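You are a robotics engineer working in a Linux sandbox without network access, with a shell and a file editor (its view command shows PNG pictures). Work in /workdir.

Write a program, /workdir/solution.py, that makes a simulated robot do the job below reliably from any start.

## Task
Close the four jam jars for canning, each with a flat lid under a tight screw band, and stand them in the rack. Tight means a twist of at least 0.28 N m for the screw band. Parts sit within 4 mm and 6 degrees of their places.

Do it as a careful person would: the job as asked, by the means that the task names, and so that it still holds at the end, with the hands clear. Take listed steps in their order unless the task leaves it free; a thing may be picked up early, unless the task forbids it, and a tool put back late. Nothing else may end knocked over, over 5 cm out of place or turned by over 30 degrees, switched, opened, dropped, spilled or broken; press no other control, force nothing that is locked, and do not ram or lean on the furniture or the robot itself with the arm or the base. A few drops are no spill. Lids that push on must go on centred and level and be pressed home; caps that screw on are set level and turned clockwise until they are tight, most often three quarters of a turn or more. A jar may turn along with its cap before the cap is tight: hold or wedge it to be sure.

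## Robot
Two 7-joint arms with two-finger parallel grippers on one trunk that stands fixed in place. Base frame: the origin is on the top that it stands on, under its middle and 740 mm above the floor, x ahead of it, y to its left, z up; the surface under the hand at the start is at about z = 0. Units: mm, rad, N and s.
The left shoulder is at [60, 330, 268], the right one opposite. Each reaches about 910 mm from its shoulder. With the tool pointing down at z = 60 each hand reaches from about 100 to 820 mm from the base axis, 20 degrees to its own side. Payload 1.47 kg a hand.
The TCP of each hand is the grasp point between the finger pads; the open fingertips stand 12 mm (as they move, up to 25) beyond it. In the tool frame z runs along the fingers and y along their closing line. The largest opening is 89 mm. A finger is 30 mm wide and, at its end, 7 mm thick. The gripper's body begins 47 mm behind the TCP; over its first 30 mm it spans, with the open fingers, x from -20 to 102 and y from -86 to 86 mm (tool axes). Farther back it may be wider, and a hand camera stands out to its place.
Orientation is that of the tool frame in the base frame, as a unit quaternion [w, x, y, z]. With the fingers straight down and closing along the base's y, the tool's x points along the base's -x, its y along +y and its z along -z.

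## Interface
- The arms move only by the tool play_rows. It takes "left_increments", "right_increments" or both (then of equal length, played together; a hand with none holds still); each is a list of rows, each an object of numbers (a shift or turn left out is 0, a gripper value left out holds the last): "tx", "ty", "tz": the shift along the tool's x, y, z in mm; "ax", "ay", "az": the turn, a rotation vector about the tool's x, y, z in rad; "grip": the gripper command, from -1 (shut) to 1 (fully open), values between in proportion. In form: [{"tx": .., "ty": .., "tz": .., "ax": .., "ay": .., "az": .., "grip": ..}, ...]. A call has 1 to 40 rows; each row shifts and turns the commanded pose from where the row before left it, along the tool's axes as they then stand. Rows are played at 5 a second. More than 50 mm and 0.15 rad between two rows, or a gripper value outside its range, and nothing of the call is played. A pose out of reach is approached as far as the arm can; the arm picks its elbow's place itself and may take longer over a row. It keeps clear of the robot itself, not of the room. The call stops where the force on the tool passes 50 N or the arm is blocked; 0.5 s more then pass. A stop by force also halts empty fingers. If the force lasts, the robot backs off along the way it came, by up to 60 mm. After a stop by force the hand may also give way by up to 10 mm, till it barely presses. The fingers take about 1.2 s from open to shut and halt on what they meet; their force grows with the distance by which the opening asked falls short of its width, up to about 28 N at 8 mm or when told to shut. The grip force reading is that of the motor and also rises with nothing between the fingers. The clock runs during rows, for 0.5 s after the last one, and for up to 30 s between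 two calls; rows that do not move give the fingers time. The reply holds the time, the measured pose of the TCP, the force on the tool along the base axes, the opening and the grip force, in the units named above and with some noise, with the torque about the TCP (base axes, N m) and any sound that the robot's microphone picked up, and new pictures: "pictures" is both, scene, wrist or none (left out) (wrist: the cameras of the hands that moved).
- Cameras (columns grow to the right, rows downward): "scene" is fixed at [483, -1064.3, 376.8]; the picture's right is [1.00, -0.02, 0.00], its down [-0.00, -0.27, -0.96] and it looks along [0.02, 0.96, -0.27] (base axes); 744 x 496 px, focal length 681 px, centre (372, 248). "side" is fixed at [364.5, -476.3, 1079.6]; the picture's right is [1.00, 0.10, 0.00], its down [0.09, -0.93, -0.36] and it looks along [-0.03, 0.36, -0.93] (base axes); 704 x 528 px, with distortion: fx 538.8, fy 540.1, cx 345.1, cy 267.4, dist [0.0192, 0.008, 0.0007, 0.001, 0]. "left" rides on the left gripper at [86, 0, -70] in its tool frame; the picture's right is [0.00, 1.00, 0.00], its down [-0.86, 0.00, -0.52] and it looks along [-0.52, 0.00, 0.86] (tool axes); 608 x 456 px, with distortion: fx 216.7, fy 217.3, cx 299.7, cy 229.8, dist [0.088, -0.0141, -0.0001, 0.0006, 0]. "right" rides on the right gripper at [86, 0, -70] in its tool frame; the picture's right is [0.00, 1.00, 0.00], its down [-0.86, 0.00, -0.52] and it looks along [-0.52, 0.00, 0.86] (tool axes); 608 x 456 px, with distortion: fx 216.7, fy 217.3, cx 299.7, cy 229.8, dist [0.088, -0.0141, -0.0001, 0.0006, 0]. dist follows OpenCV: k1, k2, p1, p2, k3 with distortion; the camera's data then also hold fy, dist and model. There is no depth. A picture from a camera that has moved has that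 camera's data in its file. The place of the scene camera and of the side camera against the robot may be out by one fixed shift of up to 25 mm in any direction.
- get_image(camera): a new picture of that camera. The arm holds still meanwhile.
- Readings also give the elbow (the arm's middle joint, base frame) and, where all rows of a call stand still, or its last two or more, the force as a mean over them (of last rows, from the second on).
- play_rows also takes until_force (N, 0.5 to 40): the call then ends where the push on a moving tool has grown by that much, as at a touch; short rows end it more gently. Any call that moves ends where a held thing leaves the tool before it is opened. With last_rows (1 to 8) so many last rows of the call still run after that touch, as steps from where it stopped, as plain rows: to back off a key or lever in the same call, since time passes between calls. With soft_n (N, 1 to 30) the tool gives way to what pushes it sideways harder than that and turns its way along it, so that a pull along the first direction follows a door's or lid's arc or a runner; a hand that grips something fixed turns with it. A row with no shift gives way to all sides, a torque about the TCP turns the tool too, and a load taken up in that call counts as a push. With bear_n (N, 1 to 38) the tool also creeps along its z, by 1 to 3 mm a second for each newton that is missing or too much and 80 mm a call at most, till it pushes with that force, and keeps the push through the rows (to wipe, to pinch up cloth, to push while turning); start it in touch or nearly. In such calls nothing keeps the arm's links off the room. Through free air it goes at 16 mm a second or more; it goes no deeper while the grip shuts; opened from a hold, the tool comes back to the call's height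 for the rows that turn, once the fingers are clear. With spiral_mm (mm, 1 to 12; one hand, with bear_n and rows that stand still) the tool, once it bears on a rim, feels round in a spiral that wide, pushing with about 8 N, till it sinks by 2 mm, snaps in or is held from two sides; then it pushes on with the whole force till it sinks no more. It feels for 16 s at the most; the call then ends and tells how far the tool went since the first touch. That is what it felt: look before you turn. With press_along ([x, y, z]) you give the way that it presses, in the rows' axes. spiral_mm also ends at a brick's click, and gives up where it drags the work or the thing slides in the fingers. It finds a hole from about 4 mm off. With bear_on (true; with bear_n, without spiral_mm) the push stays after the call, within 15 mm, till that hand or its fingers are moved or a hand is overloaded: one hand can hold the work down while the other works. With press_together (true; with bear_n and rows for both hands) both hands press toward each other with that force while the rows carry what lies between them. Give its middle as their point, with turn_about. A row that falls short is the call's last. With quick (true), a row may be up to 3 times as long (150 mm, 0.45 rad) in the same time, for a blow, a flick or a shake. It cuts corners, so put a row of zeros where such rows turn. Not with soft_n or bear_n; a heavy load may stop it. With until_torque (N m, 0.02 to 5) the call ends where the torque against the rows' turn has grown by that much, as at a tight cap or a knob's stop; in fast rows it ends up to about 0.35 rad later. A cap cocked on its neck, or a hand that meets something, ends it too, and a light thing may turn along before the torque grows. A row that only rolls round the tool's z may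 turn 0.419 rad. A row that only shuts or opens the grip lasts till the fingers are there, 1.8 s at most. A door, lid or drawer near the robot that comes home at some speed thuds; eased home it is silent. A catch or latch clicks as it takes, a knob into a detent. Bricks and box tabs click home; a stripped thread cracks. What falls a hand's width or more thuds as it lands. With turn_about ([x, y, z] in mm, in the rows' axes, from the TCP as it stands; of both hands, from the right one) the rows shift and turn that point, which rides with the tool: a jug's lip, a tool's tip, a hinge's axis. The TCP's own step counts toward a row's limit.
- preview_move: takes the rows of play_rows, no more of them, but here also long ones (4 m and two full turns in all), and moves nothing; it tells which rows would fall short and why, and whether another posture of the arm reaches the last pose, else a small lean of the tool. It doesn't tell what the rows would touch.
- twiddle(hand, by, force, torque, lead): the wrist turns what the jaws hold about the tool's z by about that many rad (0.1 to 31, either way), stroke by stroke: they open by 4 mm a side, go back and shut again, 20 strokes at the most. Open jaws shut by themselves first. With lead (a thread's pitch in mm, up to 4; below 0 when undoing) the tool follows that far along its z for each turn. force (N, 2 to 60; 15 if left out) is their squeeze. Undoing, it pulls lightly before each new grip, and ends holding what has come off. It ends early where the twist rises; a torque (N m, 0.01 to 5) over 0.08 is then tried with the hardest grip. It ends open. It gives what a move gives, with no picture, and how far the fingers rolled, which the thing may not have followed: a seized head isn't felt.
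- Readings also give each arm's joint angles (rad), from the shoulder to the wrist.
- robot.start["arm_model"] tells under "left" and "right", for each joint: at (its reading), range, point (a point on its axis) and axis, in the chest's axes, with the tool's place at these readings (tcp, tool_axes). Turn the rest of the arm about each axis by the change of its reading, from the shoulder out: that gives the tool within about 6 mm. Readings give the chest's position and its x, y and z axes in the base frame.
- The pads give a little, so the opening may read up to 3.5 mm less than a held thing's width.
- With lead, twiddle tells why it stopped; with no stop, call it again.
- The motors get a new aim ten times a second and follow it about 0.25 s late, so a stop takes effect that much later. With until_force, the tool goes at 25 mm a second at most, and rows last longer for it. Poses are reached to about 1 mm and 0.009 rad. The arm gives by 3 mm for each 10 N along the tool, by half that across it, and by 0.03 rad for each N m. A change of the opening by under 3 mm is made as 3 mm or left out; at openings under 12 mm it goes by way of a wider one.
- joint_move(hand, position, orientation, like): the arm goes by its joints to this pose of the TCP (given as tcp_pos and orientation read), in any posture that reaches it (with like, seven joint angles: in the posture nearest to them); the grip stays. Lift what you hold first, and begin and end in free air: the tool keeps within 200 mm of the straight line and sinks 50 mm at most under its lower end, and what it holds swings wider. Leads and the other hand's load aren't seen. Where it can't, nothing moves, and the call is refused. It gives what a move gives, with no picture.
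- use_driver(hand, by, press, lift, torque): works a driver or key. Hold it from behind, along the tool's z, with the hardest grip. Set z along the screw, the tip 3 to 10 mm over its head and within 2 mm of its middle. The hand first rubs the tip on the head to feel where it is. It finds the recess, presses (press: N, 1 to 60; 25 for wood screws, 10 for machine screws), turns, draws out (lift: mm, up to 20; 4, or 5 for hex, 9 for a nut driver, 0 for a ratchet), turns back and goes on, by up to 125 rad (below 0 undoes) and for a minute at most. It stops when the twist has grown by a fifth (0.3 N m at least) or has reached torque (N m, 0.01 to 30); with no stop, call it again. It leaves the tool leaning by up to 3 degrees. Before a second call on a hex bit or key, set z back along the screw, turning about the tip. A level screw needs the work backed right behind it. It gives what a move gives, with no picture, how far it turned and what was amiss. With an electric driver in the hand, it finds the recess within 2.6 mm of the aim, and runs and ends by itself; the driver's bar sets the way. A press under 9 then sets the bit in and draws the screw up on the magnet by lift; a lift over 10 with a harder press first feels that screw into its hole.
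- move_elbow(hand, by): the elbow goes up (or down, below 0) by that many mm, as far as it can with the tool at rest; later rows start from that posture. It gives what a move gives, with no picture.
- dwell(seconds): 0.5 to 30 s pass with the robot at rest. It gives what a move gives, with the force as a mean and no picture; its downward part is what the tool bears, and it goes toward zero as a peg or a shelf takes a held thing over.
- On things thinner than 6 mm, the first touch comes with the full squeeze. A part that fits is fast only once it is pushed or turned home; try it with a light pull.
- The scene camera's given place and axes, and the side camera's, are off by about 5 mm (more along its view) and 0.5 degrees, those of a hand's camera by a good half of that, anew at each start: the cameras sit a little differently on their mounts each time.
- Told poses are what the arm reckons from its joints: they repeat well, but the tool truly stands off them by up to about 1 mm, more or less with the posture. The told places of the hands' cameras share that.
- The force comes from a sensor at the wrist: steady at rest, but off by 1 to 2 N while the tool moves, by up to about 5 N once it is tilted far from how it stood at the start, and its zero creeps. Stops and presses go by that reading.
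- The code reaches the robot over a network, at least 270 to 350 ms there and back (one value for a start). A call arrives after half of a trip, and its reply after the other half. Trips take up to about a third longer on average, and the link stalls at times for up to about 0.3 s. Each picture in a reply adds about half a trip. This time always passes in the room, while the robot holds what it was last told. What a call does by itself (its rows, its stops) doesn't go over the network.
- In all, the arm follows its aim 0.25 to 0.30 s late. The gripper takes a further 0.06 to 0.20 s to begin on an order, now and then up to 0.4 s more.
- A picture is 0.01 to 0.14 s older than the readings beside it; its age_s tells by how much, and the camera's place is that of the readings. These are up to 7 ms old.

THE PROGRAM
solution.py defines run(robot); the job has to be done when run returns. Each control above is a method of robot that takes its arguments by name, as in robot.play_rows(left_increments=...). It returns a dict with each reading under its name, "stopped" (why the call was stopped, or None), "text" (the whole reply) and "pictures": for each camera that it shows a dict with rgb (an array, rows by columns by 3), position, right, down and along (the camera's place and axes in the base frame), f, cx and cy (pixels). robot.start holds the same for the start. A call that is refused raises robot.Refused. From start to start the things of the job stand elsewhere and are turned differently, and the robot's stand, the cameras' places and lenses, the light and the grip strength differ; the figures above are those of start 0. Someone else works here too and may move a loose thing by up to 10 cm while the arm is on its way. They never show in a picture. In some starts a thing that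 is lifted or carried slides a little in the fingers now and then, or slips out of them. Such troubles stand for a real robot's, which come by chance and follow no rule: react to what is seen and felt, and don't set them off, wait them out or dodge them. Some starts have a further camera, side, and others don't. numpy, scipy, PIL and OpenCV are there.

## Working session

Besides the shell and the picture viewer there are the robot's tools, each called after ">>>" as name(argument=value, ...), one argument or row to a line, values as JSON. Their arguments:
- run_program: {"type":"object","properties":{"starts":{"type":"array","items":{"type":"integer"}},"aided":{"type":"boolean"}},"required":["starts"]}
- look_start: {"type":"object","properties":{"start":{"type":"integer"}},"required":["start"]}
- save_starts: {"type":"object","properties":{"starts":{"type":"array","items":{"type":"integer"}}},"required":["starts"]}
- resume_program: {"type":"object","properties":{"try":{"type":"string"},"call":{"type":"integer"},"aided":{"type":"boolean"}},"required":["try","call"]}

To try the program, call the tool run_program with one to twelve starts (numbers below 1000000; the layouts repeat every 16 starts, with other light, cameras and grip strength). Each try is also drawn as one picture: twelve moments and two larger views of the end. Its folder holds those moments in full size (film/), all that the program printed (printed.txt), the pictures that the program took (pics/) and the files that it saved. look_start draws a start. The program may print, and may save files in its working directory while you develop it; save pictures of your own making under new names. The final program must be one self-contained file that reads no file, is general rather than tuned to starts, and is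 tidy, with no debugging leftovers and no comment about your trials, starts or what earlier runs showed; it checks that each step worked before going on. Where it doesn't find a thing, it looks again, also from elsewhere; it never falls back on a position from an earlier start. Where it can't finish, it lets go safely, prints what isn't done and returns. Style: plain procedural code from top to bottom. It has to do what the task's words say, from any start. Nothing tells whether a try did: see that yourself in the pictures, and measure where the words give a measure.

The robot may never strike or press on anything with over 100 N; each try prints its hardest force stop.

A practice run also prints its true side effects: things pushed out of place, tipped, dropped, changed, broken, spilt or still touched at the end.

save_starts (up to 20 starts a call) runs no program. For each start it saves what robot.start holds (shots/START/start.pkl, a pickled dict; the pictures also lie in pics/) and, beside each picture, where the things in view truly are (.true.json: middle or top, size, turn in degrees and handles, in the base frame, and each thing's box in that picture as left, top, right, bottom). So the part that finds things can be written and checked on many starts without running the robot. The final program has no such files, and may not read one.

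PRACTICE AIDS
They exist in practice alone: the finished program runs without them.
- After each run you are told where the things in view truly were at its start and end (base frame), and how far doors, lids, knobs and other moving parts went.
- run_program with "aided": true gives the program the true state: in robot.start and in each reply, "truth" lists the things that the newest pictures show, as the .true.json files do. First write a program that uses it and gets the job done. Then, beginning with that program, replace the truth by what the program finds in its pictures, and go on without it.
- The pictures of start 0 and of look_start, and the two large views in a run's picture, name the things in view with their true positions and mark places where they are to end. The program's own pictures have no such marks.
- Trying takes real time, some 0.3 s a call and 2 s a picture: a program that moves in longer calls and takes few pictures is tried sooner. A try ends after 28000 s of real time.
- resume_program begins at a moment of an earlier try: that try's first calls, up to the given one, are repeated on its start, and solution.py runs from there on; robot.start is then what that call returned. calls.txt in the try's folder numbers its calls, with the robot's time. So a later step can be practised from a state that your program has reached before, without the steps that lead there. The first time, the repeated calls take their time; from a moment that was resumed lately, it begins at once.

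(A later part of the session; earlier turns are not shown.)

>>> run_program(
  starts=[208,209,210,211,212,213,214,215],
)

```text
start 208: the program ran to its end; ended at 998 s after 499 calls; force stops 0; side effects: none; picture: runs/034_start208/film.png
truly, at the start (base frame, mm): canning rack middle [431.0, -119.0, 27.0], turned 115.0 degrees; strawberry jam jar middle [252.0, 3.0, 38.0], turned 153.0 degrees; flat lid middle [182.0, 98.0, 22.0], turned -45.0 degrees; strawberry jam jar middle [619.0, -222.0, 38.0], turned 120.0 degrees; flat lid middle [592.0, -313.0, 22.0], turned -45.0 degrees; strawberry jam jar middle [308.0, 97.0, 38.0], turned 130.0 degrees; flat lid middle [115.0, 30.0, 22.0], turned -45.0 degrees; strawberry jam jar middle [283.0, -345.0, 38.0], turned -98.0 degrees; flat lid middle [525.0, -381.0, 22.0], turned -45.0 degrees; screw band middle [72.0, 197.0, 7.0], turned 164.0 degrees; screw band middle [815.0, -259.0, 7.0], turned -96.0 degrees; screw band middle [186.0, -224.0, 7.0], turned -51.0 degrees; screw band middle [595.0, -415.0, 7.0], turned 139.0 degrees; leaflet middle [643.0, 9.0, 133.0], turned -48.0 degrees
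truly, at the end (base frame, mm): canning rack middle [431.0, -119.0, 27.0], turned 115.0 degrees; strawberry jam jar middle [372.0, -97.0, 46.0], turned -49.0 degrees; flat lid middle [452.0, -59.0, 84.0], turned 176.0 degrees; strawberry jam jar middle [409.0, -179.0, 46.0], turned 14.0 degrees; flat lid middle [409.0, -179.0, 84.0], turned 175.0 degrees; strawberry jam jar middle [453.0, -60.0, 46.0], turned 7.0 degrees; flat lid middle [372.0, -98.0, 84.0], turned 105.0 degrees; strawberry jam jar middle [491.0, -140.0, 46.0], turned 153.0 degrees; flat lid middle [492.0, -141.0, 84.0], turned -90.0 degrees; screw band middle [372.0, -97.0, 81.0], turned 176.0 degrees; screw band middle [409.0, -179.0, 81.0], turned 35.0 degrees; screw band middle [453.0, -60.0, 81.0], turned -146.0 degrees; screw band middle [491.0, -140.0, 81.0], turned -161.0 degrees; leaflet middle [643.0, 9.0, 133.0], turned -48.0 degrees
A step went wrong: the fingers missed the band
All four jars are closed and stand in the rack. Their bands bore 0.60, 0.70, 0.70, 0.54 N m.

start 209: the program ran to its end; ended at 986 s after 488 calls; force stops 0; side effects: none; picture: runs/034_start209/film.png
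truly, at the start (base frame, mm): canning rack middle [398.0, 79.0, 27.0], turned -179.0 degrees; strawberry jam jar middle [226.0, -135.0, 38.0], turned 156.0 degrees; flat lid middle [110.0, 48.0, 22.0], turned 0.0 degrees; strawberry jam jar middle [611.0, 171.0, 38.0], turned -77.0 degrees; flat lid middle [690.0, 48.0, 22.0], turned 0.0 degrees; strawberry jam jar middle [354.0, -151.0, 38.0], turned 11.0 degrees; flat lid middle [110.0, -48.0, 22.0], turned 0.0 degrees; strawberry jam jar middle [590.0, -85.0, 38.0], turned 78.0 degrees; flat lid middle [690.0, -48.0, 22.0], turned 0.0 degrees; screw band middle [-2.0, 206.0, 7.0], turned -167.0 degrees; screw band middle [839.0, 34.0, 7.0], turned 169.0 degrees; screw band middle [221.0, -19.0, 7.0], turned 56.0 degrees; screw band middle [800.0, -108.0, 7.0], turned -1.0 degrees; leaflet middle [418.0, 340.0, 133.0], turned 2.0 degrees
truly, at the end (base frame, mm): canning rack middle [398.0, 79.0, 27.0], turned -179.0 degrees; strawberry jam jar middle [353.0, 35.0, 46.0], turned 133.0 degrees; flat lid middle [442.0, 35.0, 84.0], turned -89.0 degrees; strawberry jam jar middle [443.0, 124.0, 46.0], turned -128.0 degrees; flat lid middle [443.0, 124.0, 84.0], turned 12.0 degrees; strawberry jam jar middle [443.0, 36.0, 46.0], turned -40.0 degrees; flat lid middle [353.0, 34.0, 84.0], turned -16.0 degrees; strawberry jam jar middle [351.0, 124.0, 46.0], turned -123.0 degrees; flat lid middle [351.0, 125.0, 84.0], turned 118.0 degrees; screw band middle [351.0, 124.0, 81.0], turned 36.0 degrees; screw band middle [353.0, 35.0, 81.0], turned -57.0 degrees; screw band middle [443.0, 124.0, 81.0], turned -114.0 degrees; screw band middle [443.0, 36.0, 81.0], turned 87.0 degrees; leaflet middle [418.0, 340.0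, 133.0], turned 2.0 degrees
All four jars are closed and stand in the rack. Their bands bore 0.43, 0.45, 0.44, 0.57 N m.

start 210: the program ran to its end; ended at 929 s after 481 calls; force stops 0; side effects: none; picture: runs/034_start210/film.png
truly, at the start (base frame, mm): canning rack middle [356.0, 42.0, 27.0], turned 131.0 degrees; strawberry jam jar middle [750.0, 346.0, 38.0], turned -159.0 degrees; flat lid middle [592.0, 313.0, 22.0], turned -135.0 degrees; strawberry jam jar middle [285.0, 284.0, 38.0], turned 55.0 degrees; flat lid middle [182.0, -98.0, 22.0], turned -135.0 degrees; strawberry jam jar middle [447.0, 329.0, 38.0], turned 33.0 degrees; flat lid middle [525.0, 381.0, 22.0], turned -135.0 degrees; strawberry jam jar middle [167.0, 222.0, 38.0], turned -122.0 degrees; flat lid middle [115.0, -30.0, 22.0], turned -135.0 degrees; screw band middle [401.0, 200.0, 7.0], turned -58.0 degrees; screw band middle [240.0, -176.0, 7.0], turned -144.0 degrees; screw band middle [627.0, 494.0, 7.0], turned 34.0 degrees; screw band middle [1.0, -213.0, 7.0], turned -173.0 degrees; leaflet middle [639.0, -46.0, 133.0], turned -129.0 degrees
truly, at the end (base frame, mm): canning rack middle [356.0, 42.0, 27.0], turned 131.0 degrees; strawberry jam jar middle [292.0, 45.0, 46.0], turned 13.0 degrees; flat lid middle [291.0, 46.0, 84.0], turned 72.0 degrees; strawberry jam jar middle [351.0, -21.0, 46.0], turned -92.0 degrees; flat lid middle [359.0, 105.0, 84.0], turned 138.0 degrees; strawberry jam jar middle [418.0, 38.0, 46.0], turned -127.0 degrees; flat lid middle [417.0, 38.0, 84.0], turned 58.0 degrees; strawberry jam jar middle [360.0, 105.0, 46.0], turned 2.0 degrees; flat lid middle [351.0, -22.0, 84.0], turned 177.0 degrees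; screw band middle [418.0, 38.0, 81.0], turned -118.0 degrees; screw band middle [360.0, 105.0, 81.0], turned -138.0 degrees; screw band middle [292.0, 45.0, 81.0], turned -14.0 degrees; screw band middle [351.0, -21.0, 81.0], turned -141.0 degrees; leaflet middle [639.0, -46.0, 133.0], turned -129.0 degrees
A step went wrong: the fingers missed the band
All four jars are closed and stand in the rack. Their bands bore 0.55, 0.51, 0.58, 0.55 N m.

start 211: the program ran to its end; ended at 976 s after 530 calls; force stops 0; side effects: none; picture: runs/034_start211/film.png
truly, at the start (base frame, mm): canning rack middle [380.0, -202.0, 27.0], turned 47.0 degrees; strawberry jam jar middle [217.0, 112.0, 38.0], turned 47.0 degrees; flat lid middle [182.0, 27.0, 22.0], turned -45.0 degrees; strawberry jam jar middle [301.0, -372.0, 38.0], turned 166.0 degrees; flat lid middle [592.0, -383.0, 22.0], turned -45.0 degrees; strawberry jam jar middle [-57.0, -145.0, 38.0], turned -137.0 degrees; flat lid middle [115.0, -41.0, 22.0], turned -45.0 degrees; strawberry jam jar middle [483.0, -346.0, 38.0], turned 15.0 degrees; flat lid middle [525.0, -451.0, 22.0], turned -45.0 degrees; screw band middle [71.0, 176.0, 7.0], turned -52.0 degrees; screw band middle [464.0, -521.0, 7.0], turned 45.0 degrees; screw band middle [141.0, -219.0, 7.0], turned -74.0 degrees; screw band middle [613.0, -527.0, 7.0], turned 174.0 degrees; leaflet middle [524.0, 41.0, 133.0], turned -48.0 degrees
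truly, at the end (base frame, mm): canning rack middle [380.0, -202.0, 27.0], turned 47.0 degrees; strawberry jam jar middle [445.0, -201.0, 46.0], turned -58.0 degrees; flat lid middle [445.0, -200.0, 84.0], turned -179.0 degrees; strawberry jam jar middle [316.0, -205.0, 46.0], turned 147.0 degrees; flat lid middle [317.0, -205.0, 84.0], turned -27.0 degrees; strawberry jam jar middle [382.0, -265.0, 46.0], turned 110.0 degrees; flat lid middle [379.0, -138.0, 84.0], turned 39.0 degrees; strawberry jam jar middle [379.0, -138.0, 46.0], turned -93.0 degrees; flat lid middle [382.0, -266.0, 84.0], turned 88.0 degrees; screw band middle [379.0, -138.0, 81.0], turned -76.0 degrees; screw band middle [382.0, -265.0, 81.0], turned -62.0 degrees; screw band middle [316.0, -205.0, 81.0], turned -47.0 degrees; screw band middle [445.0, -201.0, 81.0], turned -92.0 degrees; leaflet middle [524.0, 41.0, 133.0], turned -48.0 degrees
All four jars are closed and stand in the rack. Their bands bore 0.43, 0.62, 0.61, 0.58 N m.

start 212: the program ran to its end; ended at 928 s after 459 calls; force stops 0; side effects: none; picture: runs/034_start212/film.png
truly, at the start (base frame, mm): canning rack middle [387.0, 2.0, 27.0], turned 70.0 degrees; strawberry jam jar middle [210.0, 68.0, 38.0], turned 113.0 degrees; flat lid middle [110.0, 48.0, 22.0], turned 0.0 degrees; strawberry jam jar middle [574.0, 42.0, 38.0], turned 17.0 degrees; flat lid middle [690.0, 48.0, 22.0], turned 0.0 degrees; strawberry jam jar middle [94.0, -192.0, 38.0], turned -96.0 degrees; flat lid middle [110.0, -48.0, 22.0], turned 0.0 degrees; strawberry jam jar middle [605.0, -89.0, 38.0], turned -88.0 degrees; flat lid middle [690.0, -48.0, 22.0], turned 0.0 degrees; screw band middle [17.0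, -96.0, 7.0], turned -99.0 degrees; screw band middle [763.0, 179.0, 7.0], turned 174.0 degrees; screw band middle [246.0, -204.0, 7.0], turned 133.0 degrees; screw band middle [807.0, -62.0, 7.0], turned -2.0 degrees; leaflet middle [441.0, 308.0, 133.0], turned -13.0 degrees
truly, at the end (base frame, mm): canning rack middle [387.0, 2.0, 27.0], turned 70.0 degrees; strawberry jam jar middle [416.0, -56.0, 46.0], turned -38.0 degrees; flat lid middle [445.0, 29.0, 84.0], turned -161.0 degrees; strawberry jam jar middle [330.0, -26.0, 46.0], turned -46.0 degrees; flat lid middle [331.0, -25.0, 84.0], turned -57.0 degrees; strawberry jam jar middle [445.0, 29.0, 46.0], turned 57.0 degrees; flat lid middle [415.0, -56.0, 84.0], turned 120.0 degrees; strawberry jam jar middle [359.0, 59.0, 46.0], turned -124.0 degrees; flat lid middle [359.0, 59.0, 84.0], turned -66.0 degrees; screw band middle [359.0, 59.0, 81.0], turned 60.0 degrees; screw band middle [416.0, -56.0, 81.0], turned 48.0 degrees; screw band middle [445.0, 29.0, 81.0], turned 81.0 degrees; screw band middle [330.0, -26.0, 81.0], turned -160.0 degrees; leaflet middle [441.0, 308.0, 133.0], turned -13.0 degrees
All four jars are closed and stand in the rack. Their bands bore 0.57, 0.45, 0.51, 0.55 N m.

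start 213: the program ran to its end; ended at 932 s after 449 calls; force stops 0; side effects: none; picture: runs/034_start213/film.png
truly, at the start (base frame, mm): canning rack middle [298.0, -126.0, 27.0], turned -37.0 degrees; strawberry jam jar middle [274.0, 163.0, 38.0], turned 56.0 degrees; flat lid middle [182.0, 98.0, 22.0], turned -45.0 degrees; strawberry jam jar middle [447.0, -54.0, 38.0], turned -122.0 degrees; flat lid middle [592.0, -313.0, 22.0], turned -45.0 degrees; strawberry jam jar middle [80.0, 121.0, 38.0], turned -156.0 degrees; flat lid middle [115.0, 30.0, 22.0], turned -45.0 degrees; strawberry jam jar middle [484.0, -216.0, 38.0], turned 88.0 degrees; flat lid middle [525.0, -381.0, 22.0], turned -45.0 degrees; screw band middle [360.0, 26.0, 7.0], turned 26.0 degrees; screw band middle [708.0, -342.0, 7.0], turned 7.0 degrees; screw band middle [249.0, 326.0, 7.0], turned 135.0 degrees; screw band middle [607.0, -499.0, 7.0], turned 171.0 degrees; leaflet middle [553.0, 131.0, 133.0], turned -52.0 degrees
truly, at the end (base frame, mm): canning rack middle [298.0, -126.0, 27.0], turned -37.0 degrees; strawberry jam jar middle [235.0, -135.0, 46.0], turned -28.0 degrees; flat lid middle [307.0, -190.0, 84.0], turned 134.0 degrees; strawberry jam jar middle [362.0, -118.0, 46.0], turned 119.0 degrees; flat lid middle [288.0, -63.0, 84.0], turned 102.0 degrees; strawberry jam jar middle [307.0, -189.0, 46.0], turned -70.0 degrees; flat lid middle [235.0, -135.0, 84.0], turned -117.0 degrees; strawberry jam jar middle [288.0, -62.0, 46.0], turned -125.0 degrees; flat lid middle [362.0, -117.0, 84.0], turned -163.0 degrees; screw band middle [307.0, -189.0, 81.0], turned -9.0 degrees; screw band middle [362.0, -118.0, 81.0], turned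 46.0 degrees; screw band middle [288.0, -62.0, 81.0], turned -114.0 degrees; screw band middle [235.0, -135.0, 81.0], turned -66.0 degrees; leaflet middle [553.0, 131.0, 133.0], turned -52.0 degrees
All four jars are closed and stand in the rack. Their bands bore 0.60, 0.57, 0.54, 0.55 N m.

start 214: the program ran to its end; ended at 1142 s after 576 calls; force stops 0; side effects: none; picture: runs/034_start214/film.png
truly, at the start (base frame, mm): canning rack middle [287.0, 60.0, 27.0], turned 154.0 degrees; strawberry jam jar middle [688.0, 380.0, 38.0], turned -164.0 degrees; flat lid middle [522.0, 242.0, 22.0], turned -135.0 degrees; strawberry jam jar middle [196.0, -115.0, 38.0], turned -2.0 degrees; flat lid middle [112.0, -168.0, 22.0], turned -135.0 degrees; strawberry jam jar middle [372.0, 257.0, 38.0], turned -102.0 degrees; flat lid middle [454.0, 310.0, 22.0], turned -135.0 degrees; strawberry jam jar middle [-95.0, -195.0, 38.0], turned -146.0 degrees; flat lid middle [44.0, -100.0, 22.0], turned -135.0 degrees; screw band middle [595.0, 144.0, 7.0], turned -54.0 degrees; screw band middle [236.0, -306.0, 7.0], turned 157.0 degrees; screw band middle [484.0, 407.0, 7.0], turned 69.0 degrees; screw band middle [145.0, -229.0, 7.0], turned -4.0 degrees; leaflet middle [548.0, -164.0, 133.0], turned -137.0 degrees
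truly, at the end (base frame, mm): canning rack middle [287.0, 60.0, 27.0], turned 154.0 degrees; strawberry jam jar middle [266.0, 119.0, 46.0], turned 23.0 degrees; flat lid middle [346.0, 80.0, 84.0], turned 101.0 degrees; strawberry jam jar middle [308.0, -2.0, 46.0], turned 26.0 degrees; flat lid middle [226.0, 39.0, 84.0], turned -37.0 degrees; strawberry jam jar middle [345.0, 80.0, 46.0], turned 110.0 degrees; flat lid middle [266.0, 119.0, 84.0], turned 90.0 degrees; strawberry jam jar middle [226.0, 39.0, 46.0], turned 149.0 degrees; flat lid middle [308.0, -3.0, 84.0], turned -6.0 degrees; screw band middle [266.0, 119.0, 81.0], turned -80.0 degrees; screw band middle [308.0, -2.0, 81.0], turned 131.0 degrees; screw band middle [345.0, 80.0, 81.0], turned -8.0 degrees; screw band middle [226.0, 39.0, 81.0], turned 94.0 degrees; leaflet middle [548.0, -164.0, 133.0], turned -137.0 degrees
A step went wrong: the fingers missed the jar
All four jars are closed and stand in the rack. Their bands bore 0.53, 0.55, 0.44, 0.47 N m.

start 215: the program ran to its end; ended at 896 s after 464 calls; force stops 0; side effects: none; picture: runs/034_start215/film.png
truly, at the start (base frame, mm): canning rack middle [353.0, -150.0, 27.0], turned -34.0 degrees; strawberry jam jar middle [236.0, 136.0, 38.0], turned 122.0 degrees; flat lid middle [182.0, 27.0, 22.0], turned -45.0 degrees; strawberry jam jar middle [572.0, -272.0, 38.0], turned -25.0 degrees; flat lid middle [592.0, -383.0, 22.0], turned -45.0 degrees; strawberry jam jar middle [279.0, -339.0, 38.0], turned 25.0 degrees; flat lid middle [115.0, -41.0, 22.0], turned -45.0 degrees; strawberry jam jar middle [449.0, -362.0, 38.0], turned 173.0 degrees; flat lid middle [525.0, -451.0, 22.0], turned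 -45.0 degrees; screw band middle [95.0, 180.0, 7.0], turned 36.0 degrees; screw band middle [674.0, -422.0, 7.0], turned 104.0 degrees; screw band middle [147.0, -247.0, 7.0], turned -151.0 degrees; screw band middle [678.0, -562.0, 7.0], turned -150.0 degrees; leaflet middle [667.0, -54.0, 133.0], turned -46.0 degrees
truly, at the end (base frame, mm): canning rack middle [353.0, -150.0, 27.0], turned -34.0 degrees; strawberry jam jar middle [340.0, -89.0, 46.0], turned -158.0 degrees; flat lid middle [290.0, -162.0, 84.0], turned -91.0 degrees; strawberry jam jar middle [291.0, -162.0, 46.0], turned -48.0 degrees; flat lid middle [416.0, -139.0, 84.0], turned -9.0 degrees; strawberry jam jar middle [416.0, -138.0, 46.0], turned -5.0 degrees; flat lid middle [339.0, -88.0, 84.0], turned 83.0 degrees; strawberry jam jar middle [364.0, -213.0, 46.0], turned 39.0 degrees; flat lid middle [364.0, -213.0, 84.0], turned 164.0 degrees; screw band middle [291.0, -162.0, 81.0], turned 105.0 degrees; screw band middle [364.0, -213.0, 81.0], turned 103.0 degrees; screw band middle [340.0, -89.0, 81.0], turned 94.0 degrees; screw band middle [416.0, -138.0, 81.0], turned -26.0 degrees; leaflet middle [667.0, -54.0, 133.0], turned -46.0 degrees
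All four jars are closed and stand in the rack. Their bands bore 0.52, 0.55, 0.56, 0.46 N m.
```

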